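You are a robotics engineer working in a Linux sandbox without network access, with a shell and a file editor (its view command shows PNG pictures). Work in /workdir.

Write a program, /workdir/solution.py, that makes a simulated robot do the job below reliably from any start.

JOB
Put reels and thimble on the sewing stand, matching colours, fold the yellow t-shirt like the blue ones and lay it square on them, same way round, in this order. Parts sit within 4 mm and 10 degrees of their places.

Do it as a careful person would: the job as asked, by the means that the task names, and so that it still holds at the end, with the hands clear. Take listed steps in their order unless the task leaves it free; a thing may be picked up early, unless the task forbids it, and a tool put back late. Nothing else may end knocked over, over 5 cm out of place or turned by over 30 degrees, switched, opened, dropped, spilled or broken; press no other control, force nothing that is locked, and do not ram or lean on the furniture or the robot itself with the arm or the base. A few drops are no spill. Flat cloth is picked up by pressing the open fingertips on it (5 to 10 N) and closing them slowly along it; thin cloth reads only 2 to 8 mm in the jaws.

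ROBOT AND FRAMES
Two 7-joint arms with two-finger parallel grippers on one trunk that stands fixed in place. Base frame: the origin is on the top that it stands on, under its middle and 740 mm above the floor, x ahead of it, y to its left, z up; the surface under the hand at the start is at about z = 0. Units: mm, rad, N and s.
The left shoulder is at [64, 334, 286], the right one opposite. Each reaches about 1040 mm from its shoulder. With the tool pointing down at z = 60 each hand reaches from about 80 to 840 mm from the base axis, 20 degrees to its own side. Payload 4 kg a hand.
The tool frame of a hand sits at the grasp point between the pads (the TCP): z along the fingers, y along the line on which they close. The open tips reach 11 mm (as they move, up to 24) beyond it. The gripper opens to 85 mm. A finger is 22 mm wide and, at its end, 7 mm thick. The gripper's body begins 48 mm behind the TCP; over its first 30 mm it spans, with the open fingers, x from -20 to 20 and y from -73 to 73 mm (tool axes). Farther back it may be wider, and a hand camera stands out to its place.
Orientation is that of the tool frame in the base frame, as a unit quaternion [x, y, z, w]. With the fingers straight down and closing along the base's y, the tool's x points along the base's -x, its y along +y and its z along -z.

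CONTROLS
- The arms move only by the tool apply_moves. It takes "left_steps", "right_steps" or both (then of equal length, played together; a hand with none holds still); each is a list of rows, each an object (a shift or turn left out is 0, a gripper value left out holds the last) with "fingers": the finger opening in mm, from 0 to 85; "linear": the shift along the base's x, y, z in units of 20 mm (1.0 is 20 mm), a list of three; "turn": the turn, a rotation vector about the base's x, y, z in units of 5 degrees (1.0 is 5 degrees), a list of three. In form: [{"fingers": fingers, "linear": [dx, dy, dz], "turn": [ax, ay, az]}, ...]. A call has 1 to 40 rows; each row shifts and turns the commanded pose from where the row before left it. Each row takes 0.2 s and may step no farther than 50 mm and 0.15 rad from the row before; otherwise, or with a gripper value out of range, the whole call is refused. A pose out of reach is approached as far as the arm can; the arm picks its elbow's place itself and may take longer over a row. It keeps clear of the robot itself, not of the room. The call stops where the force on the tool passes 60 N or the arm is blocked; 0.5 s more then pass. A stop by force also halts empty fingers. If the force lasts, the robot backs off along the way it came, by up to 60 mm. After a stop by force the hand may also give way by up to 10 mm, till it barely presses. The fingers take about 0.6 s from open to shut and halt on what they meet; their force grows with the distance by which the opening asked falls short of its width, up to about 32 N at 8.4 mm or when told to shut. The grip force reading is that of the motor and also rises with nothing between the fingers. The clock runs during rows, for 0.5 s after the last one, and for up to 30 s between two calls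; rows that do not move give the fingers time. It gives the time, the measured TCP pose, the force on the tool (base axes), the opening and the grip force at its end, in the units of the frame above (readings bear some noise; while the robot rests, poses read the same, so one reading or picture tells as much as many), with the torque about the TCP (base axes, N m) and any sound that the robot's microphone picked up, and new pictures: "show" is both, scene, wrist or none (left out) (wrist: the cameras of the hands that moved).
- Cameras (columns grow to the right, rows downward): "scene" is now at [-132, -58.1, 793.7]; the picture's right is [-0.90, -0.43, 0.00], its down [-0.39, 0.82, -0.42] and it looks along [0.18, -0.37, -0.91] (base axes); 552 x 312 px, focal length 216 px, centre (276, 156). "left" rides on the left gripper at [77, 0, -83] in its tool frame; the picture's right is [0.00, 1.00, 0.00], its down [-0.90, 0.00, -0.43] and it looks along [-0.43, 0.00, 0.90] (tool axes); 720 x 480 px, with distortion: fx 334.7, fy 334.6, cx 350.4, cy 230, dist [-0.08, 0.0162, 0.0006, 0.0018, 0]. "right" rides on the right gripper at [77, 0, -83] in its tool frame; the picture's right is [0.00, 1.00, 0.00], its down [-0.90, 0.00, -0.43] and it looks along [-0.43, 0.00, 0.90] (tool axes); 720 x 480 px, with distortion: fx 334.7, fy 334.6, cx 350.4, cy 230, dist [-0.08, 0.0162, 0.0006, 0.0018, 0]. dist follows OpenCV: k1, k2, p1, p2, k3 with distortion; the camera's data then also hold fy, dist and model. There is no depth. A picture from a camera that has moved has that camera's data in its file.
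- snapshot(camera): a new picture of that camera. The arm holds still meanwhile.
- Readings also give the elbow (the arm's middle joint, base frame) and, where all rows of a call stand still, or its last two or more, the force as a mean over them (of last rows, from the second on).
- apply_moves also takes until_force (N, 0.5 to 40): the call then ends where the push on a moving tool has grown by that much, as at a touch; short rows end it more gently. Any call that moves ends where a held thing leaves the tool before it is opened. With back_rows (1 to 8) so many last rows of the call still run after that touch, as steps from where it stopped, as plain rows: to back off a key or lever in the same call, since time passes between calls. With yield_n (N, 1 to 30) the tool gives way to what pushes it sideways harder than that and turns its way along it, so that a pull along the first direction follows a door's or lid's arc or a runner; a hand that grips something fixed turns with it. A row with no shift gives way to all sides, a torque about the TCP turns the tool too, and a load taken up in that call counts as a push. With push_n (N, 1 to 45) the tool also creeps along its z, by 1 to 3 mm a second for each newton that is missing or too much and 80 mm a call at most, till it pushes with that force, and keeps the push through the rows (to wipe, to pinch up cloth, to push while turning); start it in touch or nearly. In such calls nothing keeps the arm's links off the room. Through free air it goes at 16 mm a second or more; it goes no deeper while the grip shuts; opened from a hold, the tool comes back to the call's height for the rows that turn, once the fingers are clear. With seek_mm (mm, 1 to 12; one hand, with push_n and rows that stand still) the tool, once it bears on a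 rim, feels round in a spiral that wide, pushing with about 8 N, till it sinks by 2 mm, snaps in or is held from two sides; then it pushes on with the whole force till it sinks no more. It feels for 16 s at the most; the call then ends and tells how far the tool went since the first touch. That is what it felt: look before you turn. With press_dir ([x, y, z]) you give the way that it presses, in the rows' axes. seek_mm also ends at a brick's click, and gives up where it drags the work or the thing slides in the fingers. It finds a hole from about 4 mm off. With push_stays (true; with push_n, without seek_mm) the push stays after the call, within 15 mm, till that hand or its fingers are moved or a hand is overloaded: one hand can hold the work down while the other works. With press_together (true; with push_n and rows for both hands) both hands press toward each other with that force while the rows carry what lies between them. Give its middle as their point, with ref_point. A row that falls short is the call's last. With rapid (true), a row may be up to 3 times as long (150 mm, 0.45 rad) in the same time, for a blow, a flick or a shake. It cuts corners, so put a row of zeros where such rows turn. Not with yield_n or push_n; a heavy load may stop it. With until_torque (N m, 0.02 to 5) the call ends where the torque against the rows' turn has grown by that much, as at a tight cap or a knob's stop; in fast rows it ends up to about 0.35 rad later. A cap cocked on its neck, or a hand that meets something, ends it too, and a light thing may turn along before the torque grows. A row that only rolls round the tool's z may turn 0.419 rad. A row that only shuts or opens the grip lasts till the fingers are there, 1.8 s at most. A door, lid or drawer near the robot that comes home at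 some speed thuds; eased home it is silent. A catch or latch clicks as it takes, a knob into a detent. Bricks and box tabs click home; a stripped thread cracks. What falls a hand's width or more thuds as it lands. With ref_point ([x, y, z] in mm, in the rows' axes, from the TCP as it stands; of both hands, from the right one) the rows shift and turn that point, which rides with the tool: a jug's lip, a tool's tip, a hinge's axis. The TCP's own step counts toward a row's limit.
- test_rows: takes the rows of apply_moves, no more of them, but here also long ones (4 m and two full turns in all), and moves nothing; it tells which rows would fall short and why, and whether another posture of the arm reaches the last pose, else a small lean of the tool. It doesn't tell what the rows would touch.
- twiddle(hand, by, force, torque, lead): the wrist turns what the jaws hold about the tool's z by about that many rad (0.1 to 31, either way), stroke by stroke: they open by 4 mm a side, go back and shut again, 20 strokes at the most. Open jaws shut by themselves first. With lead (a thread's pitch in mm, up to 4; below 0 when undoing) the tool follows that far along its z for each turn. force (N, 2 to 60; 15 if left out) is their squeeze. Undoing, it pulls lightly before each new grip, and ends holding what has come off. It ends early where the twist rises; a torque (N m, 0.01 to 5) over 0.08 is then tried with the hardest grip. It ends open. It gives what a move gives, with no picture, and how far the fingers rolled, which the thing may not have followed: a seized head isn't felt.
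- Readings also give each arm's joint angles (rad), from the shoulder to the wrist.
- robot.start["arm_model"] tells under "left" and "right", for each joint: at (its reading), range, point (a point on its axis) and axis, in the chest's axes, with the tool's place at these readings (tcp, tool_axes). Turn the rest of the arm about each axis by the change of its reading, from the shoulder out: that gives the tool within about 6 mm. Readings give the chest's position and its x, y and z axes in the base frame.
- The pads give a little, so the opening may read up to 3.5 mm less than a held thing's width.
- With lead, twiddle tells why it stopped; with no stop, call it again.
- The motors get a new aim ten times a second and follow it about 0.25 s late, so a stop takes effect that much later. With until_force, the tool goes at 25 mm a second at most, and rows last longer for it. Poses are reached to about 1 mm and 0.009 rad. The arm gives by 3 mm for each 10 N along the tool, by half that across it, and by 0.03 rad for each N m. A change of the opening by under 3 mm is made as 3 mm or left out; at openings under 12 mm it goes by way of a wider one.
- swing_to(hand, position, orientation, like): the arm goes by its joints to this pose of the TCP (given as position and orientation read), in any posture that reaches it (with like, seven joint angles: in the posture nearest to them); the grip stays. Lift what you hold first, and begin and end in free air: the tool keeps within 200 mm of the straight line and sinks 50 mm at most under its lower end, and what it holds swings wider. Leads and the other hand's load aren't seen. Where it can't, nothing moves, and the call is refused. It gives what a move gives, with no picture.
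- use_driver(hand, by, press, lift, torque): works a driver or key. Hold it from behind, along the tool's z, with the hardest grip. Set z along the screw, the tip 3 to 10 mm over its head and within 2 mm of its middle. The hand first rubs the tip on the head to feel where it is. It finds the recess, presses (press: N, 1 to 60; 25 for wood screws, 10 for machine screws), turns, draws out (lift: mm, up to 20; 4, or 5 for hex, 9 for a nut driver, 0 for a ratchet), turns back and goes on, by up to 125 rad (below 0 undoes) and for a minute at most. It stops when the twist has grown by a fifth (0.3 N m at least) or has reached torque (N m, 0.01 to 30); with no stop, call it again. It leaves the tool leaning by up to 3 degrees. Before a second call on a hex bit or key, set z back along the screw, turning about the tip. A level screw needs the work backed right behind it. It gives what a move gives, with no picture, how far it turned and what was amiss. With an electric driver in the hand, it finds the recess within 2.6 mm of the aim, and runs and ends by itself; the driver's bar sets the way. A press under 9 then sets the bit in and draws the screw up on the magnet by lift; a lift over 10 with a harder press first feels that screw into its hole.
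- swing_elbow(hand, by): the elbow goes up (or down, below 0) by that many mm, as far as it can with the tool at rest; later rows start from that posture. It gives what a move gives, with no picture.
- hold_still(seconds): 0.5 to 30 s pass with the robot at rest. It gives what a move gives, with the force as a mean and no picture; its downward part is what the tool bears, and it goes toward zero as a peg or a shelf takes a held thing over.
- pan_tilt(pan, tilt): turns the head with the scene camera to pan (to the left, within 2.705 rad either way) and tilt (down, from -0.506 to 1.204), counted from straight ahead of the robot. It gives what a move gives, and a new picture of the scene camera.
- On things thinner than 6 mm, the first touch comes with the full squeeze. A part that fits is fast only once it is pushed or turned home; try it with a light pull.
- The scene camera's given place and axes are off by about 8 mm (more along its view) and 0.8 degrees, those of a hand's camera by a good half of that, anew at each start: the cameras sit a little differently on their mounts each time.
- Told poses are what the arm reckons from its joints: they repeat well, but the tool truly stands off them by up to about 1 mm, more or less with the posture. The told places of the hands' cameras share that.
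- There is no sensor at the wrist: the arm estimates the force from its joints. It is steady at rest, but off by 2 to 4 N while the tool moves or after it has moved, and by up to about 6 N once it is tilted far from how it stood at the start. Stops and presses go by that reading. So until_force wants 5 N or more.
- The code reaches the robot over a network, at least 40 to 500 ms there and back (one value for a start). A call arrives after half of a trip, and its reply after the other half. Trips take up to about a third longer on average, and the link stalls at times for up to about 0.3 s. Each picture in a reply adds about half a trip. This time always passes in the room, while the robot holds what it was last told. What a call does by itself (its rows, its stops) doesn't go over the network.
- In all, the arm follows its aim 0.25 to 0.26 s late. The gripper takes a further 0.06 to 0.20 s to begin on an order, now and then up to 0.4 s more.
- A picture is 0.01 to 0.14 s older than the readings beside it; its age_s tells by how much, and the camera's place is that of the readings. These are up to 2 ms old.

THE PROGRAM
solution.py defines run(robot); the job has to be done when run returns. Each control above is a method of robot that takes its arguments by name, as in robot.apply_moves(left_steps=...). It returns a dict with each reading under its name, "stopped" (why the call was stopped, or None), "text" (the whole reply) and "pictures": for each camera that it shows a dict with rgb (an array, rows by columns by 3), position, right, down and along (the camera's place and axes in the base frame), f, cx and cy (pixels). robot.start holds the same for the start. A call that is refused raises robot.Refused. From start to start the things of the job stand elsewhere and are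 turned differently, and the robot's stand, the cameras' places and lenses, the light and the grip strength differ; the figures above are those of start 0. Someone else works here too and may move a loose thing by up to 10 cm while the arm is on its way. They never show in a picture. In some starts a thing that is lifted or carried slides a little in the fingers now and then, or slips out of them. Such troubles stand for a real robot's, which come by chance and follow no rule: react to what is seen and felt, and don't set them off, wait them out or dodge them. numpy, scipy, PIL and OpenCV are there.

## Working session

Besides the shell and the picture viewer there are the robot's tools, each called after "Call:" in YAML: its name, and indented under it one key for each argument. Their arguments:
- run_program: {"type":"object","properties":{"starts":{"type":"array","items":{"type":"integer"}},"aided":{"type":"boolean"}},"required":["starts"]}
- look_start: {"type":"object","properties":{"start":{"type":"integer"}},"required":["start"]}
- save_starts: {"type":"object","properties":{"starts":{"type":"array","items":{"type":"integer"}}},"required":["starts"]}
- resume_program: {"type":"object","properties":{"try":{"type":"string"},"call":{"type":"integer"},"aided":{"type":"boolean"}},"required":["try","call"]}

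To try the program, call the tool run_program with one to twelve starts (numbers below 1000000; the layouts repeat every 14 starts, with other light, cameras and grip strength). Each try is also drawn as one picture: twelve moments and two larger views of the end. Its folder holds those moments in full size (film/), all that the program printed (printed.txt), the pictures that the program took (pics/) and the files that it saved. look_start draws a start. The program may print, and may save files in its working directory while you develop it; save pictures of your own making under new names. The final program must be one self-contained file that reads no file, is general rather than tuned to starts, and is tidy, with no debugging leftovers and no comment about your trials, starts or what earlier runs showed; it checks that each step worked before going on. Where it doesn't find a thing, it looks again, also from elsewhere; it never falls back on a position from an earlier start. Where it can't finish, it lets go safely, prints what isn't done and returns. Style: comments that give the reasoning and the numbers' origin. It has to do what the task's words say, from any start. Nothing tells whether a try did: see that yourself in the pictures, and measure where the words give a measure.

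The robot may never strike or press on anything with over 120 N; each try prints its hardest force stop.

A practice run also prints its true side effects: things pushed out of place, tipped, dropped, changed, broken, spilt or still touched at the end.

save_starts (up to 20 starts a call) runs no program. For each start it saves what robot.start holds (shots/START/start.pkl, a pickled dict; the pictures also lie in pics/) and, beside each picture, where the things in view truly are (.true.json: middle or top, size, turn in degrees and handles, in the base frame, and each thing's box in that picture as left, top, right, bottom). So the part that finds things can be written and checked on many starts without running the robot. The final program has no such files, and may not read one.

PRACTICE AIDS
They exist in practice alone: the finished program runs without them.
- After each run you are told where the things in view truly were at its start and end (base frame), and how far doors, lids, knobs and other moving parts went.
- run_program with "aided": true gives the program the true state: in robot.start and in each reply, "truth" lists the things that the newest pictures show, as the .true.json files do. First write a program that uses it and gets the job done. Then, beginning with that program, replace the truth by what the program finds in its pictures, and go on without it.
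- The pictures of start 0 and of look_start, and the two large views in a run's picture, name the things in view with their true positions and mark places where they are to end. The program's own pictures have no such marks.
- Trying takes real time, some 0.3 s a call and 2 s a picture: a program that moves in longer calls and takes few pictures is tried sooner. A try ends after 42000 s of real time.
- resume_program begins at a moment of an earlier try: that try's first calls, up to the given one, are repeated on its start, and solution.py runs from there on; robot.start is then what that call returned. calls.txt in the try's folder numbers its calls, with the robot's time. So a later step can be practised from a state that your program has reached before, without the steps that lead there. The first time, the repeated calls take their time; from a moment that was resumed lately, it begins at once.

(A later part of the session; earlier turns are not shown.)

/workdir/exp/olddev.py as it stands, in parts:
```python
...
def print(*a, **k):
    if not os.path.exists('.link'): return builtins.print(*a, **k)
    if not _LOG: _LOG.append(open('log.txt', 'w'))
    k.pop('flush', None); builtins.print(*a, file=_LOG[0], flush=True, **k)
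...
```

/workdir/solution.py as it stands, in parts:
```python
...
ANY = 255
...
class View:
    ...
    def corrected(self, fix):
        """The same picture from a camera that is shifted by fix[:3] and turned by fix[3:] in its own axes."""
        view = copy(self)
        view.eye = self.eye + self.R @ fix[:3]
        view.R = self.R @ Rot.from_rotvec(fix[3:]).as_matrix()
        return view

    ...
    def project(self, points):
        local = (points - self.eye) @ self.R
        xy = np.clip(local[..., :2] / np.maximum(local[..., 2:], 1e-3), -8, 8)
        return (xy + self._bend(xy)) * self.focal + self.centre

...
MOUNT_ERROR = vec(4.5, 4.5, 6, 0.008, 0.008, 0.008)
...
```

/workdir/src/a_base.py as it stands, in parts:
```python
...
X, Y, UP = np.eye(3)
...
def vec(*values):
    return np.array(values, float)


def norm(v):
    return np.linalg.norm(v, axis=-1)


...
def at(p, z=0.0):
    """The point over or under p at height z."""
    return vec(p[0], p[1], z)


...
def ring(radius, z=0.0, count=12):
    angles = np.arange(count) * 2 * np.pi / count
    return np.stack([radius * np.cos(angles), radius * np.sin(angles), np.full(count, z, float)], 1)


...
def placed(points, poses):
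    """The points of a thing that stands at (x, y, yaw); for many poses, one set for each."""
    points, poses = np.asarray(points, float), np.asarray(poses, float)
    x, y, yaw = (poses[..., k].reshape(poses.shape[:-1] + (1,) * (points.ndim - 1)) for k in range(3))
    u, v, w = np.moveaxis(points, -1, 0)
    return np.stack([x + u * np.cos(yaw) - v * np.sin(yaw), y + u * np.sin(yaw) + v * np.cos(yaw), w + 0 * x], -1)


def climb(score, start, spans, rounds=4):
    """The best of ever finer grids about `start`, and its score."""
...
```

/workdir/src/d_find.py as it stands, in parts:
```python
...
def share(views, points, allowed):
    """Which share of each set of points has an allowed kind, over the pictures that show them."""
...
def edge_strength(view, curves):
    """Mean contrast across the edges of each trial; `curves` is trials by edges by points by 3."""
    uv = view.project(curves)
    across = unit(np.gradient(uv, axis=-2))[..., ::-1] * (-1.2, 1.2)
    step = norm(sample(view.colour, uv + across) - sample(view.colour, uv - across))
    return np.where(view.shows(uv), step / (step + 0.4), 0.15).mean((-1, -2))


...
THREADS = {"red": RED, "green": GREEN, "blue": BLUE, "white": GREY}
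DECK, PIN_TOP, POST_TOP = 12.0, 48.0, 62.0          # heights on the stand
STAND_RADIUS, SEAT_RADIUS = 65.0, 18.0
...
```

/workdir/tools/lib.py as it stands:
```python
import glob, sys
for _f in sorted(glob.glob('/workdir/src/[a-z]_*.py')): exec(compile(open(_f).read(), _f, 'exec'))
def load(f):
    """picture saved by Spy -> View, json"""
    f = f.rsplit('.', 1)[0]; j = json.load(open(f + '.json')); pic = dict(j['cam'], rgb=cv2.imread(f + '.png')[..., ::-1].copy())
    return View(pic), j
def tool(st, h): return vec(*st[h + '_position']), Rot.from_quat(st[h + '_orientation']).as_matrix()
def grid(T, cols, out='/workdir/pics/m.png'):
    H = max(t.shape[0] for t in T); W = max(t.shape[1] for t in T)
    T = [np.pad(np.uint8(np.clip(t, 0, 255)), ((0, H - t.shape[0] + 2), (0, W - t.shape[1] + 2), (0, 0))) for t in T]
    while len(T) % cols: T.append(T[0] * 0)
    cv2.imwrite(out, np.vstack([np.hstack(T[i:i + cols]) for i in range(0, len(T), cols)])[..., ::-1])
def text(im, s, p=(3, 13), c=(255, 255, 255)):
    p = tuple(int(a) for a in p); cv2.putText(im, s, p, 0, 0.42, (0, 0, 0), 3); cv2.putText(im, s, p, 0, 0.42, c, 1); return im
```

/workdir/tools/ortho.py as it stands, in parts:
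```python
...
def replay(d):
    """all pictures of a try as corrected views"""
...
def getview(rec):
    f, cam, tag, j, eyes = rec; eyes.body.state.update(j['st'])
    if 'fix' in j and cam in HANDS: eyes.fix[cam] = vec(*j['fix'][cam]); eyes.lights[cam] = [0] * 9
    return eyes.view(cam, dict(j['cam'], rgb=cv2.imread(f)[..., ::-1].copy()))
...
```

Call:
run_program:
  starts: [0,3,5,7,9,10,16,36]
  aided: true

```text
start 0: the program crashed; ended at 155 s after 59 calls; force stops 0; side effects: none; picture: runs/012_start0/film.png
truly, at the start (base frame, mm): sewing stand middle [76.0, -673.0, 31.0], turned 161.0 degrees; green thread reel middle [327.0, -705.0, 19.0], turned -4.0 degrees; blue thread reel middle [381.0, -575.0, 19.0], turned -59.0 degrees; red thread reel middle [173.0, -440.0, 19.0], turned -121.0 degrees; white thread reel middle [402.0, -435.0, 19.0], turned -100.0 degrees; brass thimble middle [328.0, -450.0, 12.0], turned 49.0 degrees; yellow t-shirt middle [204.0, -246.0, 33.0], its own corners (two of the hem, then the upper outer ends) [[182.0, -308.0, 2.0], [208.0, -286.0, 1.0], [206.0, -171.0, 1.0], [208.0, -329.0, 1.0]], the middle of its top edge [159.0, -279.0, 30.0], 21% lying open; leaflet middle [-140.0, -614.0, 133.0], turned 87.0 degrees; folded blue t-shirt middle [307.0, 64.0, 31.0], turned 69.0 degrees; folded blue t-shirt middle [312.0, 67.0, 10.0], turned 66.0 degrees
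truly, at the end (base frame, mm): sewing stand middle [76.0, -670.0, 31.0], turned 162.0 degrees; green thread reel middle [38.0, -690.0, 35.0], turned -71.0 degrees; blue thread reel middle [96.0, -709.0, 35.0], turned -114.0 degrees; red thread reel middle [107.0, -660.0, 60.0], turned -64.0 degrees; white thread reel middle [119.0, -457.0, 13.0], turned 1.0 degrees; brass thimble middle [271.0, -425.0, 10.0], turned 142.0 degrees; yellow t-shirt middle [204.0, -246.0, 33.0], its own corners (two of the hem, then the upper outer ends) [[182.0, -308.0, 2.0], [208.0, -286.0, 1.0], [206.0, -171.0, 1.0], [208.0, -329.0, 1.0]], the middle of its top edge [159.0, -279.0, 30.0], 21% lying open; leaflet middle [-140.0, -614.0, 133.0], turned 87.0 degrees; folded blue t-shirt middle [307.0, 64.0, 31.0], turned 69.0 degrees; folded blue t-shirt middle [312.0, 67.0, 10.0], turned 66.0 degrees
Traceback (most recent call last):
  File "solution.py", line 1051, in run
    view = sc.look_from(h, viewpoint(sc.stand.middle, put.R, 0.26, 215))
  File "solution.py", line 907, in look_from
    return self.eyes.view(hand, self.body.travel(hand, key, show="wrist")["pictures"][hand])
                                ~~~~~~~~~~~~~~~~^^^^^^^^^^^^^^^^^^^^^^^^^
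  File "solution.py", line 397, in travel
    return self.move({hand: best[0] + list(keys)}, **options)
           ~~~~~~~~~^^^^^^^^^^^^^^^^^^^^^^^^^^^^^^^^^^^^^^^^^
  File "solution.py", line 370, in move
    reply = self.play(self.rows(ways, step), **options)
  File "solution.py", line 357, in play
    raise Trouble(reply["stopped"])
<run_path>.Trouble: stopped in row 10 (right hand): the held thing left the tool; the commanded pose is now the measured one

start 3: the program ran to its end; ended at 151 s after 63 calls; force stops 0; side effects: none; picture: runs/012_start3/film.png
truly, at the start (base frame, mm): sewing stand middle [186.0, -593.0, 31.0], turned 161.0 degrees; green thread reel middle [411.0, -551.0, 19.0], turned -38.0 degrees; blue thread reel middle [420.0, -492.0, 19.0], turned -7.0 degrees; red thread reel middle [402.0, -640.0, 19.0], turned 117.0 degrees; white thread reel middle [457.0, -701.0, 19.0], turned -160.0 degrees; brass thimble middle [238.0, -359.0, 12.0], turned 71.0 degrees; yellow t-shirt middle [249.0, -243.0, 33.0], its own corners (two of the hem, then the upper outer ends) [[267.0, -307.0, 2.0], [275.0, -275.0, 1.0], [208.0, -181.0, 1.0], [300.0, -309.0, 1.0]], the middle of its top edge [230.0, -296.0, 30.0], 21% lying open; leaflet middle [-73.0, -654.0, 133.0], turned 88.0 degrees; folded blue t-shirt middle [231.0, -18.0, 31.0], turned 84.0 degrees; folded blue t-shirt middle [234.0, -4.0, 10.0], turned 81.0 degrees
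truly, at the end (base frame, mm): sewing stand middle [186.0, -592.0, 31.0], turned 159.0 degrees; green thread reel middle [148.0, -609.0, 35.0], turned -136.0 degrees; blue thread reel middle [203.0, -631.0, 35.0], turned -44.0 degrees; red thread reel middle [226.0, -574.0, 35.0], turned 45.0 degrees; white thread reel middle [169.0, -553.0, 35.0], turned 45.0 degrees; brass thimble middle [186.0, -593.0, 56.0], turned -18.0 degrees; yellow t-shirt middle [249.0, -243.0, 33.0], its own corners (two of the hem, then the upper outer ends) [[267.0, -307.0, 2.0], [275.0, -275.0, 1.0], [208.0, -181.0, 1.0], [300.0, -309.0, 1.0]], the middle of its top edge [230.0, -296.0, 30.0], 21% lying open; leaflet middle [-73.0, -654.0, 133.0], turned 88.0 degrees

start 5: the program ran to its end; ended at 154 s after 66 calls; force stops 0; side effects: none; picture: runs/012_start5/film.png
truly, at the start (base frame, mm): sewing stand middle [53.0, -158.0, 31.0], turned -50.0 degrees; green thread reel middle [209.0, -147.0, 19.0], turned -60.0 degrees; blue thread reel middle [330.0, -48.0, 19.0], turned 27.0 degrees; red thread reel middle [212.0, -241.0, 19.0], turned -175.0 degrees; white thread reel middle [293.0, -303.0, 19.0], turned 9.0 degrees; brass thimble middle [144.0, -7.0, 12.0], turned 124.0 degrees; yellow t-shirt middle [219.0, 161.0, 33.0], its own corners (two of the hem, then the upper outer ends) [[214.0, 95.0, 2.0], [233.0, 122.0, 1.0], [202.0, 234.0, 1.0], [245.0, 82.0, 1.0]], the middle of its top edge [183.0, 117.0, 30.0], 21% lying open
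truly, at the end (base frame, mm): sewing stand middle [54.0, -156.0, 31.0], turned -50.0 degrees; green thread reel middle [139.0, -217.0, 19.0], turned -62.0 degrees; blue thread reel middle [58.0, -113.0, 35.0], turned -38.0 degrees; red thread reel middle [11.0, -152.0, 35.0], turned 71.0 degrees; white thread reel middle [65.0, -180.0, 29.0], turned -36.0 degrees; brass thimble middle [54.0, -156.0, 56.0], turned 51.0 degrees; yellow t-shirt middle [219.0, 161.0, 33.0], its own corners (two of the hem, then the upper outer ends) [[214.0, 95.0, 2.0], [233.0, 122.0, 1.0], [202.0, 234.0, 1.0], [245.0, 82.0, 1.0]], the middle of its top edge [183.0, 117.0, 30.0], 21% lying open; leaflet middle [-222.0, -188.0, 133.0], turned 84.0 degrees

start 7: the program crashed; ended at 130 s after 50 calls; force stops 0; side effects: none; picture: runs/012_start7/film.png
truly, at the start (base frame, mm): sewing stand middle [204.0, 707.0, 31.0], turned 178.0 degrees; green thread reel middle [201.0, 473.0, 19.0], turned -126.0 degrees; blue thread reel middle [68.0, 632.0, 19.0], turned -85.0 degrees; red thread reel middle [151.0, 578.0, 19.0], turned -63.0 degrees; white thread reel middle [90.0, 708.0, 19.0], turned -43.0 degrees; brass thimble middle [-30.0, 475.0, 12.0], turned 154.0 degrees; yellow t-shirt middle [145.0, 168.0, 33.0], its own corners (two of the hem, then the upper outer ends) [[158.0, 233.0, 2.0], [136.0, 208.0, 1.0], [154.0, 93.0, 1.0], [129.0, 249.0, 1.0]], the middle of its top edge [185.0, 207.0, 30.0], 21% lying open; folded blue t-shirt middle [242.0, -75.0, 31.0], turned -76.0 degrees; folded blue t-shirt middle [244.0, -77.0, 10.0], turned -79.0 degrees
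truly, at the end (base frame, mm): sewing stand middle [203.0, 706.0, 31.0], turned 176.0 degrees; green thread reel middle [172.0, 677.0, 35.0], turned 24.0 degrees; blue thread reel middle [231.0, 672.0, 35.0], turned -131.0 degrees; red thread reel middle [235.0, 734.0, 35.0], turned 130.0 degrees; white thread reel middle [174.0, 738.0, 35.0], turned -22.0 degrees; yellow t-shirt middle [145.0, 168.0, 33.0], its own corners (two of the hem, then the upper outer ends) [[158.0, 233.0, 2.0], [136.0, 208.0, 1.0], [154.0, 93.0, 1.0], [129.0, 249.0, 1.0]], the middle of its top edge [185.0, 207.0, 30.0], 21% lying open; folded blue t-shirt middle [242.0, -75.0, 31.0], turned -76.0 degrees; folded blue t-shirt middle [244.0, -77.0, 10.0], turned -79.0 degrees
Traceback (most recent call last):
  File "solution.py", line 1036, in run
    part = min([p for p in upright_parts([view], sc.table, part.centre) if (p.name == 'thimble') == (part.name == 'thimble')], key=lambda p: norm(p.centre - part.centre))
ValueError: min() iterable argument is empty

start 9: the program ran to its end; ended at 156 s after 64 calls; force stops 0; side effects: none; picture: runs/012_start9/film.png
truly, at the start (base frame, mm): sewing stand middle [121.0, -562.0, 31.0], turned 94.0 degrees; green thread reel middle [297.0, -531.0, 19.0], turned 175.0 degrees; blue thread reel middle [355.0, -482.0, 19.0], turned 116.0 degrees; red thread reel middle [406.0, -682.0, 19.0], turned 169.0 degrees; white thread reel middle [397.0, -800.0, 19.0], turned 21.0 degrees; brass thimble middle [485.0, -548.0, 12.0], turned -42.0 degrees; yellow t-shirt middle [354.0, -326.0, 33.0], its own corners (two of the hem, then the upper outer ends) [[364.0, -392.0, 2.0], [376.0, -361.0, 1.0], [321.0, -260.0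, 1.0], [397.0, -398.0, 1.0]], the middle of its top edge [329.0, -377.0, 31.0], 21% lying open; leaflet middle [-82.0, -668.0, 133.0], turned 90.0 degrees; folded blue t-shirt middle [330.0, -2.0, 31.0], turned 69.0 degrees; folded blue t-shirt middle [336.0, 1.0, 10.0], turned 66.0 degrees
truly, at the end (base frame, mm): sewing stand middle [122.0, -561.0, 31.0], turned 94.0 degrees; green thread reel middle [89.0, -533.0, 35.0], turned 33.0 degrees; blue thread reel middle [35.0, -744.0, 13.0], turned -100.0 degrees; red thread reel middle [156.0, -590.0, 35.0], turned 109.0 degrees; white thread reel middle [149.0, -529.0, 35.0], turned -135.0 degrees; brass thimble middle [122.0, -561.0, 56.0], turned -162.0 degrees; yellow t-shirt middle [354.0, -326.0, 33.0], its own corners (two of the hem, then the upper outer ends) [[364.0, -392.0, 2.0], [376.0, -361.0, 1.0], [321.0, -260.0, 1.0], [397.0, -398.0, 1.0]], the middle of its top edge [329.0, -377.0, 31.0], 21% lying open; leaflet middle [-82.0, -668.0, 133.0], turned 90.0 degrees; folded blue t-shirt middle [330.0, -2.0, 31.0], turned 69.0 degrees

start 10: the program ran to its end; ended at 167 s after 71 calls; force stops 0; side effects: none; picture: runs/012_start10/film.png
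truly, at the start (base frame, mm): sewing stand middle [0.0, -161.0, 31.0], turned -16.0 degrees; green thread reel middle [281.0, -194.0, 19.0], turned -172.0 degrees; blue thread reel middle [221.0, -69.0, 19.0], turned -158.0 degrees; red thread reel middle [326.0, -99.0, 19.0], turned 149.0 degrees; white thread reel middle [200.0, -220.0, 19.0], turned 93.0 degrees; yellow t-shirt middle [201.0, 144.0, 33.0], its own corners (two of the hem, then the upper outer ends) [[221.0, 81.0, 2.0], [228.0, 114.0, 1.0], [157.0, 205.0, 1.0], [254.0, 81.0, 1.0]], the middle of its top edge [184.0, 90.0, 30.0], 21% lying open
truly, at the end (base frame, mm): sewing stand middle [-1.0, -160.0, 31.0], turned -16.0 degrees; green thread reel middle [37.0, -139.0, 35.0], turned 142.0 degrees; blue thread reel middle [-113.0, 26.0, 13.0], turned 173.0 degrees; red thread reel middle [-38.0, -182.0, 35.0], turned 175.0 degrees; white thread reel middle [21.0, -198.0, 35.0], turned -24.0 degrees; brass thimble middle [0.0, -160.0, 56.0], turned -153.0 degrees; yellow t-shirt middle [201.0, 144.0, 33.0], its own corners (two of the hem, then the upper outer ends) [[221.0, 81.0, 2.0], [228.0, 114.0, 1.0], [157.0, 205.0, 1.0], [254.0, 81.0, 1.0]], the middle of its top edge [184.0, 90.0, 30.0], 21% lying open; leaflet middle [-229.0, -164.0, 133.0], turned 94.0 degrees

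start 16: the program ran to its end; ended at 131 s after 60 calls; force stops 0; side effects: none; picture: runs/012_start16/film.png
truly, at the start (base frame, mm): sewing stand middle [153.0, -624.0, 31.0], turned 89.0 degrees; green thread reel middle [257.0, -412.0, 19.0], turned -67.0 degrees; blue thread reel middle [310.0, -438.0, 19.0], turned -79.0 degrees; red thread reel middle [265.0, -666.0, 19.0], turned 176.0 degrees; white thread reel middle [407.0, -468.0, 19.0], turned -24.0 degrees; brass thimble middle [314.0, -604.0, 12.0], turned 59.0 degrees; yellow t-shirt middle [270.0, -225.0, 33.0], its own corners (two of the hem, then the upper outer ends) [[281.0, -291.0, 2.0], [293.0, -260.0, 1.0], [236.0, -159.0, 1.0], [314.0, -296.0, 1.0]], the middle of its top edge [246.0, -276.0, 30.0], 21% lying open; leaflet middle [-61.0, -624.0, 133.0], turned 98.0 degrees; folded blue t-shirt middle [282.0, 69.0, 31.0], turned 105.0 degrees; folded blue t-shirt middle [279.0, 71.0, 10.0], turned 102.0 degrees
truly, at the end (base frame, mm): sewing stand middle [153.0, -623.0, 31.0], turned 90.0 degrees; green thread reel middle [161.0, -596.0, 29.0], turned -95.0 degrees; blue thread reel middle [275.0, -428.0, 13.0], turned 130.0 degrees; red thread reel middle [183.0, -653.0, 35.0], turned -179.0 degrees; white thread reel middle [377.0, -445.0, 13.0], turned 52.0 degrees; brass thimble middle [198.0, -545.0, 10.0], turned 80.0 degrees; yellow t-shirt middle [270.0, -225.0, 33.0], its own corners (two of the hem, then the upper outer ends) [[281.0, -291.0, 2.0], [293.0, -260.0, 1.0], [236.0, -159.0, 1.0], [314.0, -296.0, 1.0]], the middle of its top edge [246.0, -276.0, 30.0], 21% lying open; leaflet middle [-61.0, -624.0, 133.0], turned 98.0 degrees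; folded blue t-shirt middle [282.0, 69.0, 31.0], turned 105.0 degrees; folded blue t-shirt middle [279.0, 71.0, 10.0], turned 102.0 degrees

start 36: the program ran to its end; ended at 117 s after 59 calls; force stops 0; side effects: none; picture: runs/012_start36/film.png
truly, at the start (base frame, mm): sewing stand middle [43.0, -689.0, 31.0], turned 105.0 degrees; green thread reel middle [279.0, -743.0, 19.0], turned -140.0 degrees; blue thread reel middle [247.0, -568.0, 19.0], turned 169.0 degrees; red thread reel middle [344.0, -604.0, 19.0], turned 172.0 degrees; white thread reel middle [298.0, -667.0, 19.0], turned -40.0 degrees; brass thimble middle [391.0, -542.0, 12.0], turned -123.0 degrees; yellow t-shirt middle [231.0, -303.0, 33.0], its own corners (two of the hem, then the upper outer ends) [[247.0, -367.0, 2.0], [256.0, -335.0, 1.0], [191.0, -240.0, 1.0], [280.0, -370.0, 1.0]], the middle of its top edge [211.0, -356.0, 30.0], 21% lying open; folded blue t-shirt middle [221.0, 66.0, 31.0], turned 76.0 degrees; folded blue t-shirt middle [225.0, 75.0, 10.0], turned 73.0 degrees
truly, at the end (base frame, mm): sewing stand middle [43.0, -689.0, 31.0], turned 105.0 degrees; blue thread reel middle [246.0, -528.0, 13.0], turned 176.0 degrees; white thread reel middle [284.0, -697.0, 13.0], turned 1.0 degrees; brass thimble middle [270.0, -421.0, 10.0], turned -136.0 degrees; yellow t-shirt middle [231.0, -303.0, 33.0], its own corners (two of the hem, then the upper outer ends) [[247.0, -367.0, 2.0], [256.0, -335.0, 1.0], [191.0, -240.0, 1.0], [280.0, -370.0, 1.0]], the middle of its top edge [211.0, -356.0, 30.0], 21% lying open; folded blue t-shirt middle [221.0, 66.0, 31.0], turned 76.0 degrees; folded blue t-shirt middle [225.0, 75.0,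 10.0], turned 73.0 degrees
```

```bash
cd /workdir; for s in 0 3 5 7 9 10 16 36; do echo "== $s"; grep -E "^   (PART |STAND|HELD|OVER|DOWN|SEATED|DROP)" runs/012_start$s/log.txt | sed -e 's/array//; s/np.float64//; s/  */ /g' | sed -E 's/(\.[0-9]{1})[0-9]{5,}/\1/' | tr '\n' ' ' | sed 's/ PART /\n/g'; echo; done; sed -n 20,48p runs/012_start0/log.txt | grep -v " pic " | cut -c1-200
```

```text
== 0

white right 0 [ 1.3 -0.6 0. ]  STAND (([ 0. , 0.3, -19. ]), (0.4))  HELD [-3.3 -2.1 -0.7] 0.35  OVER [-0.3 -0. 44.3]  DOWN [-0.1 -1.1 35.1]  SEATED [ 62.6 176.3 -18. ] 90 
blue right 0 [ 1.4 -0.6 0. ] 
blue right 0 [ 1.4 -0.6 0. ]  STAND (([ 0.3, 0.4, -19. ]), (0.4))  HELD [-3. 1.4 0. ] 0.35  OVER [ 0.5 -0.5 43.8]  DOWN [0.9 0.5 3.7]  SEATED [1.1 3. 4. ] 0 
green right 0 [ 1. -0.3 0. ] 
green right 0 [ 1.1 -0.4 0. ]  STAND (([ -0.1, 0.3, -19. ]), (0.5))  HELD [-1.3 1.7 -0.2] 0.37  OVER [-0.3 -0.3 43.8]  DOWN [-0.4 -0.1 4.4]  SEATED [0.1 1.1 4. ] 0 
red right 0.4 [-0.7 -1.1 0. ]  STAND (([ 0.3, -3.1, -19. ]), (0.4))  HELD [ 0.2 4.2 -0.7] 0.35  OVER [-0.9 -1.8 44.7]  DOWN [-0.8 -1. 38.5]  SEATED [-8.4 -7.2 29. ] 41 
thimble right 0 [-0.7 -0.6 -0.5] 
== 3

white right 0 [ 0.9 -1.3 0. ] 
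white right 0.2 [ 0.7 -1. 0. ]  STAND (([ -0.5, 0.2, -19. ]), (-0.5))  HELD [-2.2 1.6 -1.3] 0.33  OVER [-0.8 0.1 43.9]  DOWN [1.2 0.3 4.1]  SEATED [ 1.4 -0.9 4. ] 0 
blue right 0 [ 2. -1.4 0. ] 
blue right 0 [ 2.2 -1.5 0. ]  STAND (([ -0.3, -1.1, -19. ]), (0.1))  HELD [-0.2 0.7 0.5] 0.29  OVER [ 0.7 0.6 43.8]  DOWN [-0.6 0.1 4.4]  SEATED [-0.4 1. 4. ] 0 
green right 0 [ 0.8 -0.8 0. ] 
green right 0 [ 0.8 -0.8 0. ]  STAND (([ -0.4, -1.1, -19. ]), (-0.1))  HELD [-3.4 1.3 0. ] 0.35  OVER [-0.1 -0.4 44.2]  DOWN [ 0.8 -0.3 4.3]  SEATED [2.4 3.6 4. ] 0 
red right 0 [ 1. -1. 0.] 
red right 0 [ 1.2 -1.2 0. ]  STAND (([ 0.1, -0.7, -19. ]), (0.3))  HELD [-0.4 0.7 0.4] 0.36  OVER [-0.4 -0.1 43. ]  DOWN [ 0.1 -0.1 3.6]  SEATED [0.8 0.6 4. ] 0 
thimble right 0.4 [-0.2 2.7 -0.5]  STAND (([ 1. , -0.3, -19. ]), (0.0))  HELD [ 6.3 5.3 -11.4] 0.27  OVER [ 0.7 1.1 28.4]  DOWN [ 0.5 -0.4 2.2]  SEATED [-2. -1.7 3. ] 0 
== 5

green left 0 [ 0.5 -1.2 0. ]  STAND (([ -1.1, 0.2, -19. ]), (0.0))  HELD [-0. -0. 0.] 0.14  OVER [ 0.2 -0.7 43.7]  DOWN [0.1 0.2 1.9]  SEATED [ 43.2 -55.4 -12. ] 0 
red left 0.2 [-0.8 -2. 0. ]  STAND (([ -1.5, 0.2, -19. ]), (-9.9e-05))  HELD [-3.1 3.9 -0.4] 0.35  OVER [ 0.3 -0.1 43.6]  DOWN [ 0.8 -0.3 35.5]  SEATED [ 3.3 -0. 4. ] 0 
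blue left 0 [ 1. -0.5 0. ] 
blue left 0 [ 0.6 -1.4 0. ]  STAND (([ 0.1, -0.1, -19. ]), (0.1))  HELD [-2.1 2.7 1.6] 0.34  OVER [ 0.8 -0.1 43.4]  DOWN [ 1. -0.2 36.4]  SEATED [1.2 1.2 4. ] 0 
white left 0 [ 1.3 -1. 0. ] 
white left 0.2 [ 0.9 -1. 0. ]  STAND (([ -1. , -0.7, -19. ]), (-0.4))  HELD [-5.6 1.8 -1.5] 0.32  OVER [ 0.1 0.8 43.8]  DOWN [ 0.3 0.7 37.5]  SEATED [16.2 20.5 -2. ] 90 
thimble left 0 [-0.6 0.7 -0.5]  STAND (([ -0.5, -0.1, -19. ]), (-9.9e-05))  HELD [0. 2.8 9.1] 0.22  OVER [-0.8 -0.3 28.2]  DOWN [-0.3 0.1 18.5]  SEATED [0.5 0.1 3. ] 0 
== 7

blue left 0 [-2.3 1.1 0. ]  STAND (([ -0.9, 0.9, -19. ]), (-0.0))  HELD [-1.4 1.5 1.3] 0.36  OVER [-0.2 0.8 44. ]  DOWN [ 0.1 -0.8 4.2]  SEATED [-0.1 -2.7 4. ] 0 
green left 0.2 [-1.7 -0.5 0. ]  STAND (([ 0.1, 0.4, -19. ]), (0.1))  HELD [-4.5 2.8 -1.8] 0.35  OVER [ 0. -1.1 44.4]  DOWN [-0.1 0.6 3.4]  SEATED [0.5 0.2 4. ] 0 
red left 0.2 [-2.5 -0.2 0. ]  STAND (([ 0.4, 0.9, -19. ]), (0.4))  HELD [-4.1 2.5 -0.4] 0.34  OVER [ 0.4 -0.5 44.8]  DOWN [ 0.3 0.3 36.1]  SEATED [-1.4 -2. 4. ] 0 
white left 0 [-0.1 1.8 0. ]  STAND (([ -1.4, 0.4, -19. ]), (0.2))  HELD [-7.2 6.3 -2.2] 0.33  OVER [ 1.6 -0.2 45.1]  DOWN [1.1 0.3 4.1]  SEATED [ 1.4 -1.5 4. ] 0 
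== 9

blue right 0.2 [ 0.5 -0. 0. ] 
blue right 0.2 [ 0.6 -0.4 0. ]  STAND (([ -0.8, -0.8, -19. ]), (0.0))  HELD [ 0.8 6.9 -16.9] 0.2  OVER [-0.3 -0.2 43.8]  DOWN [-0.6 -0.1 37.6]  SEATED [ -56.4 -148. -18. ] 90 
white right 0.2 [0.4 0.1 0. ] 
white right 0.2 [0.7 0.3 0. ]  STAND (([ 0.6, -0.9, -19. ]), (0.0))  HELD [-2.3 -0.3 -1.3] 0.29  OVER [-0.1 -0.4 44. ]  DOWN [-0.8 0.7 36. ]  SEATED [-0.5 -0.4 4. ] 0 
red right 0.2 [ 1. -0.1 0. ] 
red right 0 [1.5 0.5 0. ]  STAND (([ 1.6, 0.7, -19. ]), (-0.3))  HELD [-1.9 1.1 1.1] 0.34  OVER [ 0.3 0.6 44.5]  DOWN [-0.7 0. 35.7]  SEATED [-0.6 0.4 4. ] 0 
green right 0.2 [ 0.8 -0.9 0. ]  STAND (([ -1.2, -0.3, -19. ]), (0.6))  HELD [-0.5 0.6 1.1] 0.29  OVER [-0.4 0.7 43.3]  DOWN [ 0. 0.4 36.8]  SEATED [0.8 0.9 4. ] 0 
thimble right 0.2 [-0.3 1.8 -0.5]  STAND (([ 0.3, -2.4, -19. ]), (0.6))  HELD [ 1.3 -1.8 5.6] 0.21  OVER [-0.6 -0.2 28.2]  DOWN [-0.3 0.1 19.6]  SEATED [-0.3 2.4 3. ] 0 
== 10

blue right 0.2 [-0.5 -0. 0. ]  STAND (([ 0.6, 1. , -19. ]), (0.2))  HELD [-3. 13.2 19.7] 0.28  OVER [-1.7 1. 41.7]  DOWN [-1.8 1.7 38.8]  SEATED [-92.1 147.6 -18. ] 90 
green left 0.2 [ 0.2 -0. 0. ] 
green left 0 [ 0.1 -0.1 0. ]  STAND (([ -0.8, 0.9, -19. ]), (-0.1))  HELD [-1.1 1.3 -3.6] 0.19  OVER [ 0.7 -0.6 44.5]  DOWN [ 0.3 -0.6 5.2]  SEATED [ 0.3 -1.2 4. ] 0 
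white left 0 [-0.4 0.5 0. ]  STAND (([ -0.1, 2. , -19. ]), (-0.1))  HELD [0.3 0.8 0. ] 0.35  OVER [-0.3 -0.2 43.3]  DOWN [-0.1 -0.6 3.9]  SEATED [ 0.9 -1.5 4. ] 0 
red left 0.2 [0.1 0.5 0. ]  STAND (([ -0.3, 0. , -19. ]), (0.2))  HELD [-0. -0. 0.] 0.15  OVER [ 0.1 -0.7 44.5]  DOWN [ 0.6 0.2 35.6]  SEATED [ 1.7 -0.6 4. ] 0 
thimble left 0.2 [-0.5 1.7 -0.5]  STAND (([ -0.5, 2.1, -19. ]), (-0.1))  HELD [ 2.1 13.7 -17.5] 0.23  OVER [-0.3 0.7 28.8]  DOWN [ 0.6 -0.4 18.6]  SEATED [ 0.5 -1.1 3. ] 0 
== 16

white right 0 [ 0.8 -0.9 0. ] 
white right 0 [ 1.3 -0.9 0. ]  DROP [-31.3 23.9 -6. ] 90 
blue right 0.2 [-2. -2.1 0. ]  DROP [-34. 10.1 -6. ] 90 
green right 0.2 [-2.4 -0.5 0. ]  STAND (([ 1.4, 1.1, -19. ]), (0.2))  HELD [ 3.3 15.7 -6. ] 0.3  OVER [ 2.5 1.2 47.9]  DOWN [ 1.2 0.9 47.6]  SEATED [37.4 -5.6 -2. ] 90 
red right 0 [ 0.4 -1.6 0. ]  STAND (([ 0.1, 0.2, -19. ]), (0.2))  HELD [-2.3 -0.5 0.2] 0.32  OVER [ 0.3 -1.5 44. ]  DOWN [0.2 0.4 2.8]  SEATED [-0.8 2.4 4. ] 0 
thimble right 0 [-0.6 0.6 -0.5]  DROP [-115.4 58.4 -1.5] 88 
== 36

blue right 0 [-0.1 -1.4 0. ]  DROP [-0.9 41.4 -6. ] 90 
white right 0 [ 1.1 -1.2 0. ] 
white right 0 [ 0.7 -0.4 0. ]  DROP [-14.7 -29.6 -6. ] 90 
green right 0 [ 0.2 -2.4 0. ] 
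green right 0 [-0.4 -1.4 0. ]  DROP [-89.6 -13.6 -6. ] 90 
red right 0 [ 1.2 -1.1 0. ] 
red right 0 [ 1.2 -0.6 0. ]  DROP [39.8 -7.4 -6. ] 90 
thimble right 0 [-0.2 0.3 -0.5]  DROP [-120.8 120.7 -1.5] 88 
#10 run 1 t27 +2.5 r3 r:[403,-435,26] w26.0 F[-0.1,-0.2,0.4] q[-0.5,0.6,-0.2,2.1,0.4,0.4,-0.4]  
#11 run 3 t29 +1.5 r2 r:[403,-435,112] w26.0 F[-0.5,-0.9,-0.5] q[-0.6,0.4,-0.3,2.1,0.2,0.7,-0.3]  
#12 look_from 13 t32 +3.5 r5 r:[82,-651,135] w26.0 F[1.4,0.4,-1.4] q[-1.4,0.3,0.2,2.2,-0.1,0.7,-0.4]  
   STAND (array([  0. ,   0.3, -19. ]), np.float64(0.48300453750151867))
   HELD [-3.3 -2.1 -0.7] 0.35
#13 run 3 t34 +1.5 r2 r:[56,-633,83] w26.0 F[0.4,0.1,0.9] q[-1.5,0.4,0.1,2.3,-0.1,0.5,-0.3]  
   OVER [-0.3 -0.  44.3]
#14 run 13 t35 +1.8 r2 r:[56,-634,74] w26.0 F[0.0,0.5,0.3] q[-1.5,0.4,0.1,2.3,-0.1,0.4,-0.3] stopped in row 5 (right hand): TOUCH 
   DOWN [-0.1 -1.1 35.1]
#15 run 1 t37 +1.3 r1 r:[56,-633,73] w44.0 F[0.1,0.1,-1.0] q[-1.5,0.4,0.1,2.3,-0.1,0.4,-0.3]  
#16 run 4 t38 +1.7 r2 r:[56,-634,164] w44.0 F[-1.0,0.1,-0.9] q[-1.4,0.2,0.2,2.2,-0.0,0.8,-0.3]  
   SEATED [ 62.6 176.3 -18. ] 90
#17 look_from 10 t42 +3.8 r3 r:[391,-585,114] w85.2 F[-0.5,0.1,-0.7] q[-0.8,0.5,-0.2,1.9,0.2,0.8,-0.3]  
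   PART blue right 0 [ 1.4 -0.6  0. ]
#18 look_from 1 t44 +1.9 r2 r:[393,-585,114] w85.2 F[0.1,0.3,-0.8] q[-0.8,0.5,-0.2,1.9,0.2,0.8,-0.3]  
   PART blue right 0 [ 1.4 -0.6  0. ]
#19 run 2 t45 +1.3 r1 r:[382,-576,70] w50.4 F[-0.7,0.8,-0.1] q[-0.8,0.6,-0.2,2.0,0.2,0.6,-0.3]  
#20 run 9 t48 +2.5 r2 r:[382,-576,26] w50.4 F[-0.9,-0.1,1.1] q[-0.8,0.7,-0.2,2.0,0.2,0.5,-0.3]  
#21 run 1 t50 +1.8 r2 r:[382,-576,26] w26.0 F[-0.2,0.5,0.2] q[-0.8,0.7,-0.2,2.0,0.2,0.5,-0.3]  
#22 run 3 t51 +1.3 r2 r:[383,-575,112] w26.0 F[0.3,1.1,-1.3] q[-0.8,0.5,-0.2,1.9,0.2,0.7,-0.3]  
#23 look_from 8 t54 +2.5 r4 r:[76,-651,136] w26.0 F[0.0,1.1,0.9] q[-1.5,0.3,0.0,2.2,-0.0,0.7,-0.0]  
   STAND (array([  0.3,   0.4, -19. ]), np.float64(0.44397178770825874))
   HELD [-3.   1.4  0. ] 0.35
```

```bash
cd /workdir; cat > /tmp/e.py <<'EOF'
__name__='x'; exec(open('/workdir/tools/ortho.py').read())
T=[]
for s in (0,3,5,9,10,16):
    for r in replay(f'/workdir/runs/012_start{s}'):
        if r[2]=='stand':
            v=getview(r); T.append(text(np.uint8(np.clip((v.rgb/np.percentile(v.rgb,90))**.8*170,0,255))[200:470,255:455].copy(),f'{s} #{r[3]["call"]}'))
grid(T,8)
EOF
python3 /tmp/e.py;  grep -v " pic " runs/012_start5/log.txt | sed -n 9,22p | cut -c1-170
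```

```text
#8 look_from 20 t32 +5.9 r5 l:[217,-160,115] w85.1 F[-0.1,1.2,0.0] q[1.1,0.7,-0.3,1.5,0.2,0.9,-0.3]  
   PART green left 0 [ 0.5 -1.2  0. ]
#9 run 2 t33 +1.5 r1 l:[209,-148,71] w50.6 F[1.3,0.9,0.2] q[1.1,0.7,-0.3,1.6,0.3,0.8,-0.3]  
#10 run 9 t37 +3.4 r2 l:[210,-148,25] w50.6 F[1.0,0.7,0.3] q[1.1,0.8,-0.3,1.6,0.3,0.7,-0.3]  
#11 run 1 t38 +1.4 r1 l:[210,-148,25] w18.2 F[0.9,0.6,0.0] q[1.1,0.8,-0.3,1.6,0.3,0.7,-0.3]  
#12 run 3 t40 +1.4 r1 l:[209,-148,111] w18.2 F[2.1,2.1,-1.7] q[1.1,0.7,-0.3,1.6,0.2,0.9,-0.3]  
#13 look_from 10 t42 +3.0 r3 l:[70,-144,136] w18.2 F[0.5,-0.7,0.2] q[1.0,0.7,-0.7,1.7,0.4,0.9,0.5]  
   STAND (array([ -1.1,   0.2, -19. ]), np.float64(0.028906339834937726))
   HELD [-0. -0.  0.] 0.14
#14 raise_elbow:swing_elbow 0 t44 +1.9 r1 l:[70,-144,136] w18.2 F[1.0,0.1,0.0] q[1.2,0.6,-0.4,1.7,0.2,0.9,0.7]  ['left hand out of reach, approached as far as the arm can
#15 run 3 t46 +1.5 r2 l:[96,-162,82] w18.2 F[0.8,1.9,2.4] q[1.3,0.7,-0.3,1.6,0.3,0.8,0.6]  
   OVER [ 0.2 -0.7 43.7]
#16 run 13 t50 +3.7 r3 l:[96,-161,40] w18.2 F[-0.1,1.0,1.3] q[1.3,0.8,-0.3,1.7,0.3,0.7,0.6] stopped in row 13 (left hand): TOUCH 
   DOWN [0.1 0.2 1.9]
```

View /workdir/pics/m.png

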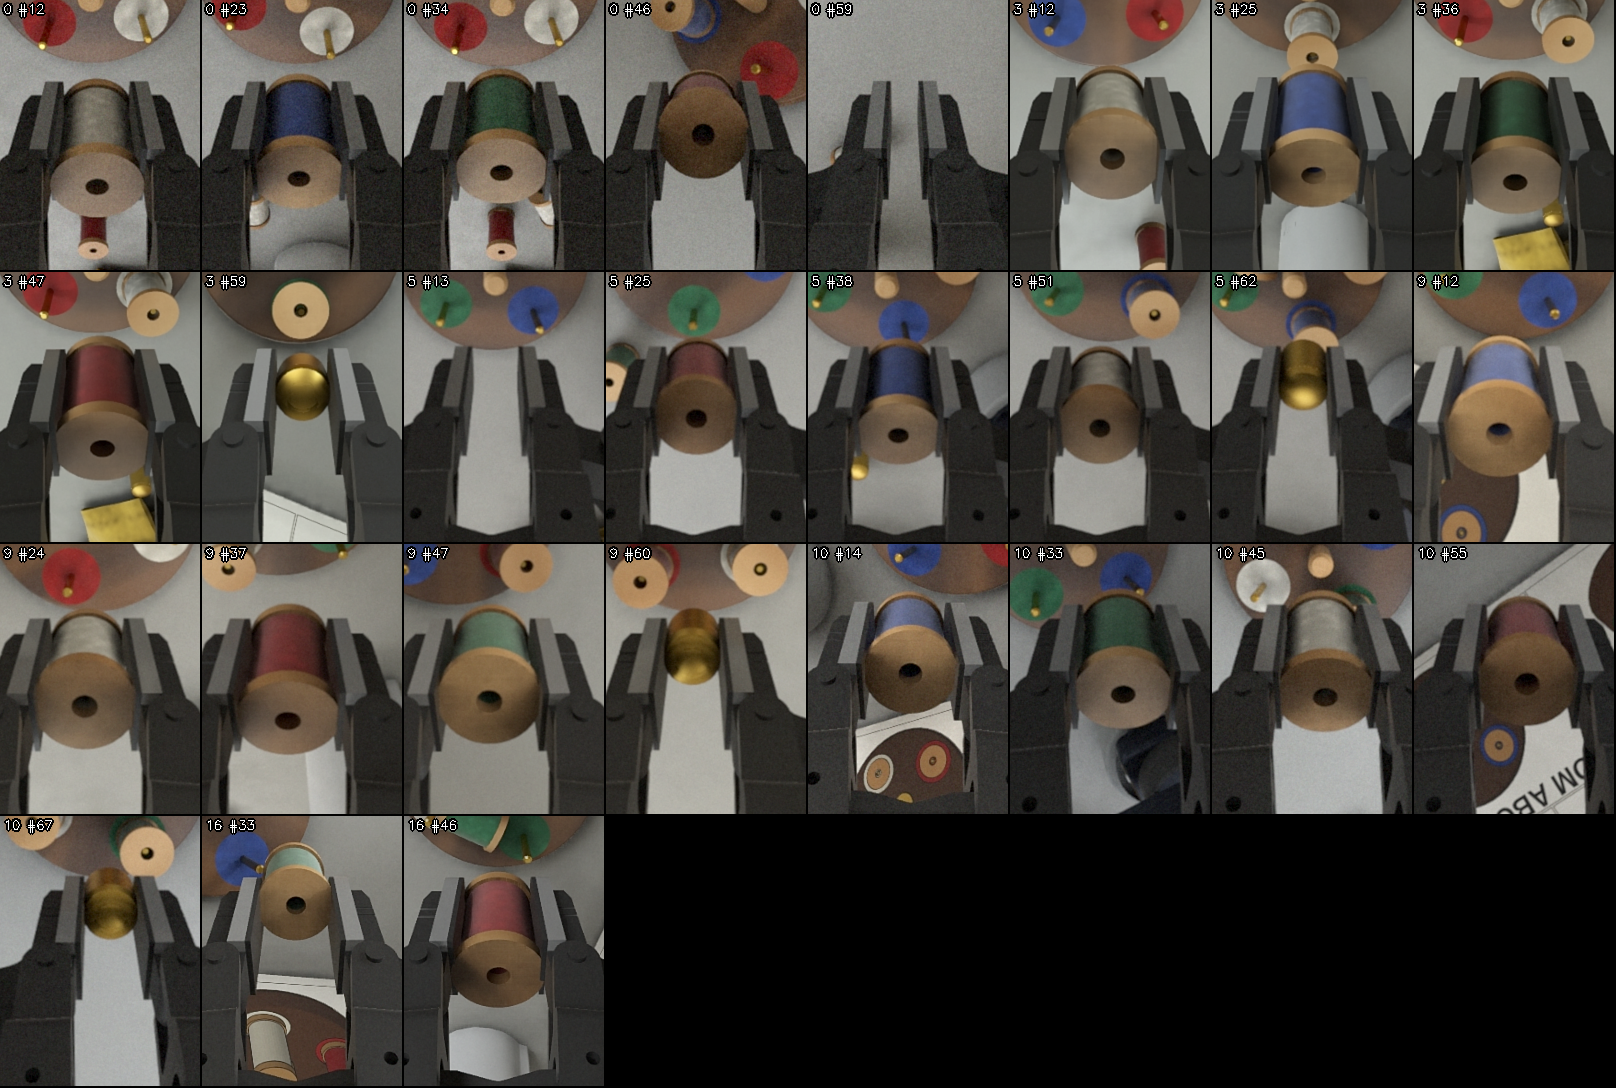

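```bash
cd /workdir; sed -i 's/^DECK, PIN_TOP, POST_TOP = 12.0/DECK, PIN_TOP, POST_TOP = 16.0/' src/d_find.py; cat > /tmp/f.py <<'EOF'
__name__='x'; exec(open('/workdir/tools/ortho.py').read())
from collections import defaultdict
D=defaultdict(list); RR=[]; SS=[]
for s in (0,3,5,7,9,10,16,36):
    for r in replay(f'/workdir/runs/012_start{s}'):
        if r[1]=='scene' or r[2] in('drop',): continue
        if r[2]=='survey': r[3]['fix']=replay(f'/workdir/runs/012_start{s}')[-1][3]['fix']
        r[3]['fix']=json.load(open(sorted(glob.glob(f'/workdir/runs/012_start{s}/v*.json'))[-1]))['fix']
        v=getview(r); tcp,M=tool(r[3]['st'],r[1])
        for n,t in r[3]['truth'].items():
            if 'reel' in n and t['tilt']==0 and t['centre'][2] in(19,35):
                c=vec(*t['centre'])+19*UP
                if share([v],c+ring(16),ANY)<.95 or norm(v.eye-c)>600: continue
                E=np.array([ring(14,0,24),ring(3.5,0,24)])
                p,g=climb(lambda P:edge_strength(v,P[:,None,None]+E),c,(4,4,0),6)
                if g>.45:
                    D[s,r[1]].append((v,c,v.project(p),M.T@(p-c),M.T@(c-tcp)))
                    if norm(v.eye-c)<200: RR.append([climb(lambda P:edge_strength(v,p+P[:,None,None]*ring(1,0,36)[None]),vec(r0),(1,),5)[0][0] for r0 in (14,3.5)])
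            if 'stand' in n and r[2]=='stand' and r[3]['call']<26:
                c=vec(*t['centre']); 
                def sc(P): return edge_strength(v,np.array([placed(ring(q[3],DECK,4)[:,None]+ring(q[4],0,24),q[:3]) for q in P]))
                q,g=climb(sc,vec(c[0],c[1],np.radians(t['yaw']+45),44,18),(3,3,.03,0,0),3); q,g=climb(sc,q,(0,0,0,1.5,1.5),4); q,g=climb(sc,q,(1,1,.02,0,0),4); q,g=climb(sc,q,(0,0,0,.5,.5),4)
                ro=climb(lambda P:edge_strength(v,at(q,DECK)+P[:,None,None]*ring(1,0,72)[None]),vec(65),(3,),5)[0][0]
                SS.append([q[3],q[4],ro,g,*(M.T@at(q-c))[:2]])
np.set_printoptions(precision=2)
print('radii',np.median(RR,0),np.std(RR,0)); print('stand',np.median(SS,0),np.std(SS,0))
X_=[]
for k,L in D.items():
    near=[l[3] for l in L if norm(l[4])<130]
    if len(near)<5: continue
    f=lambda x:np.append(np.ravel([(v.corrected(x*MOUNT_ERROR).project(c)-uv)*norm(v.eye-c)/335/.7 for v,c,uv,_,_ in L]),x*(.3,.3,.3,1,1,1))
    o=least_squares(f,np.zeros(6),loss='soft_l1'); X_.append(o.x*MOUNT_ERROR*(1,1,1,1e3,1e3,1e3))
    print(k,len(L),'near err',np.mean(near,0)[:2],np.std(near,0)[:2],'fix',X_[-1],'rms',round(np.std(o.fun[:-6])*.7,2))
print(np.mean(X_,0),np.std(X_,0))
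EOF
python3 /tmp/f.py
```

```text
Traceback (most recent call last):
  File "/tmp/f.py", line 24, in <module>
    SS.append([q[3],q[4],ro,g,*(M.T@at(q-c))[:2]])
                                       ~^~
ValueError: operands could not be broadcast together with shapes (5,) (3,) 
```

```bash
cd /workdir; sed -i 's/at(q-c)/(at(q)-at(c))/' /tmp/f.py; python3 /tmp/f.py
```

```text
radii [14.19  3.03] [0.13 0.24]
stand [42.89 18.   63.56  0.58  0.58 -0.33] [0.12 0.07 0.17 0.02 0.9  0.5 ]
(0, 'right') 34 near err [ 0.82 -0.15] [0.63 0.48] fix [ 0.61  1.11 -0.63  1.33 -1.96  1.69] rms 0.5
(3, 'right') 50 near err [1.31 0.1 ] [0.52 0.43] fix [-0.    0.41 -0.1  -4.72 -0.83 -2.93] rms 0.39
(5, 'left') 36 near err [ 1.44 -0.29] [0.48 0.63] fix [ 0.45  1.02 -1.31 -1.83 -1.07  2.92] rms 0.43
(7, 'left') 30 near err [ 1.74 -0.99] [0.73 0.58] fix [-0.08  1.28 -0.42 -1.84  5.08 -1.26] rms 0.53
(9, 'right') 34 near err [ 0.16 -1.06] [0.49 0.44] fix [ 0.52 -0.21  0.09 -2.24  3.64  1.07] rms 0.43
(10, 'left') 17 near err [0.39 0.4 ] [0.61 1.3 ] fix [ 1.18  1.09  0.85  3.99 -8.63 -2.46] rms 1.09
(16, 'right') 20 near err [ 1.68 -0.03] [0.62 0.23] fix [ 0.26  0.6  -0.54 -4.41 -0.43  1.07] rms 0.46
(36, 'right') 18 near err [1.38 0.22] [0.41 0.38] fix [ 0.02  0.51  0.47 -3.92 -1.13 -0.76] rms 0.35
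[ 0.37  0.73 -0.2  -1.71 -0.67 -0.08] [0.39 0.46 0.63 2.81 3.83 1.95]
```

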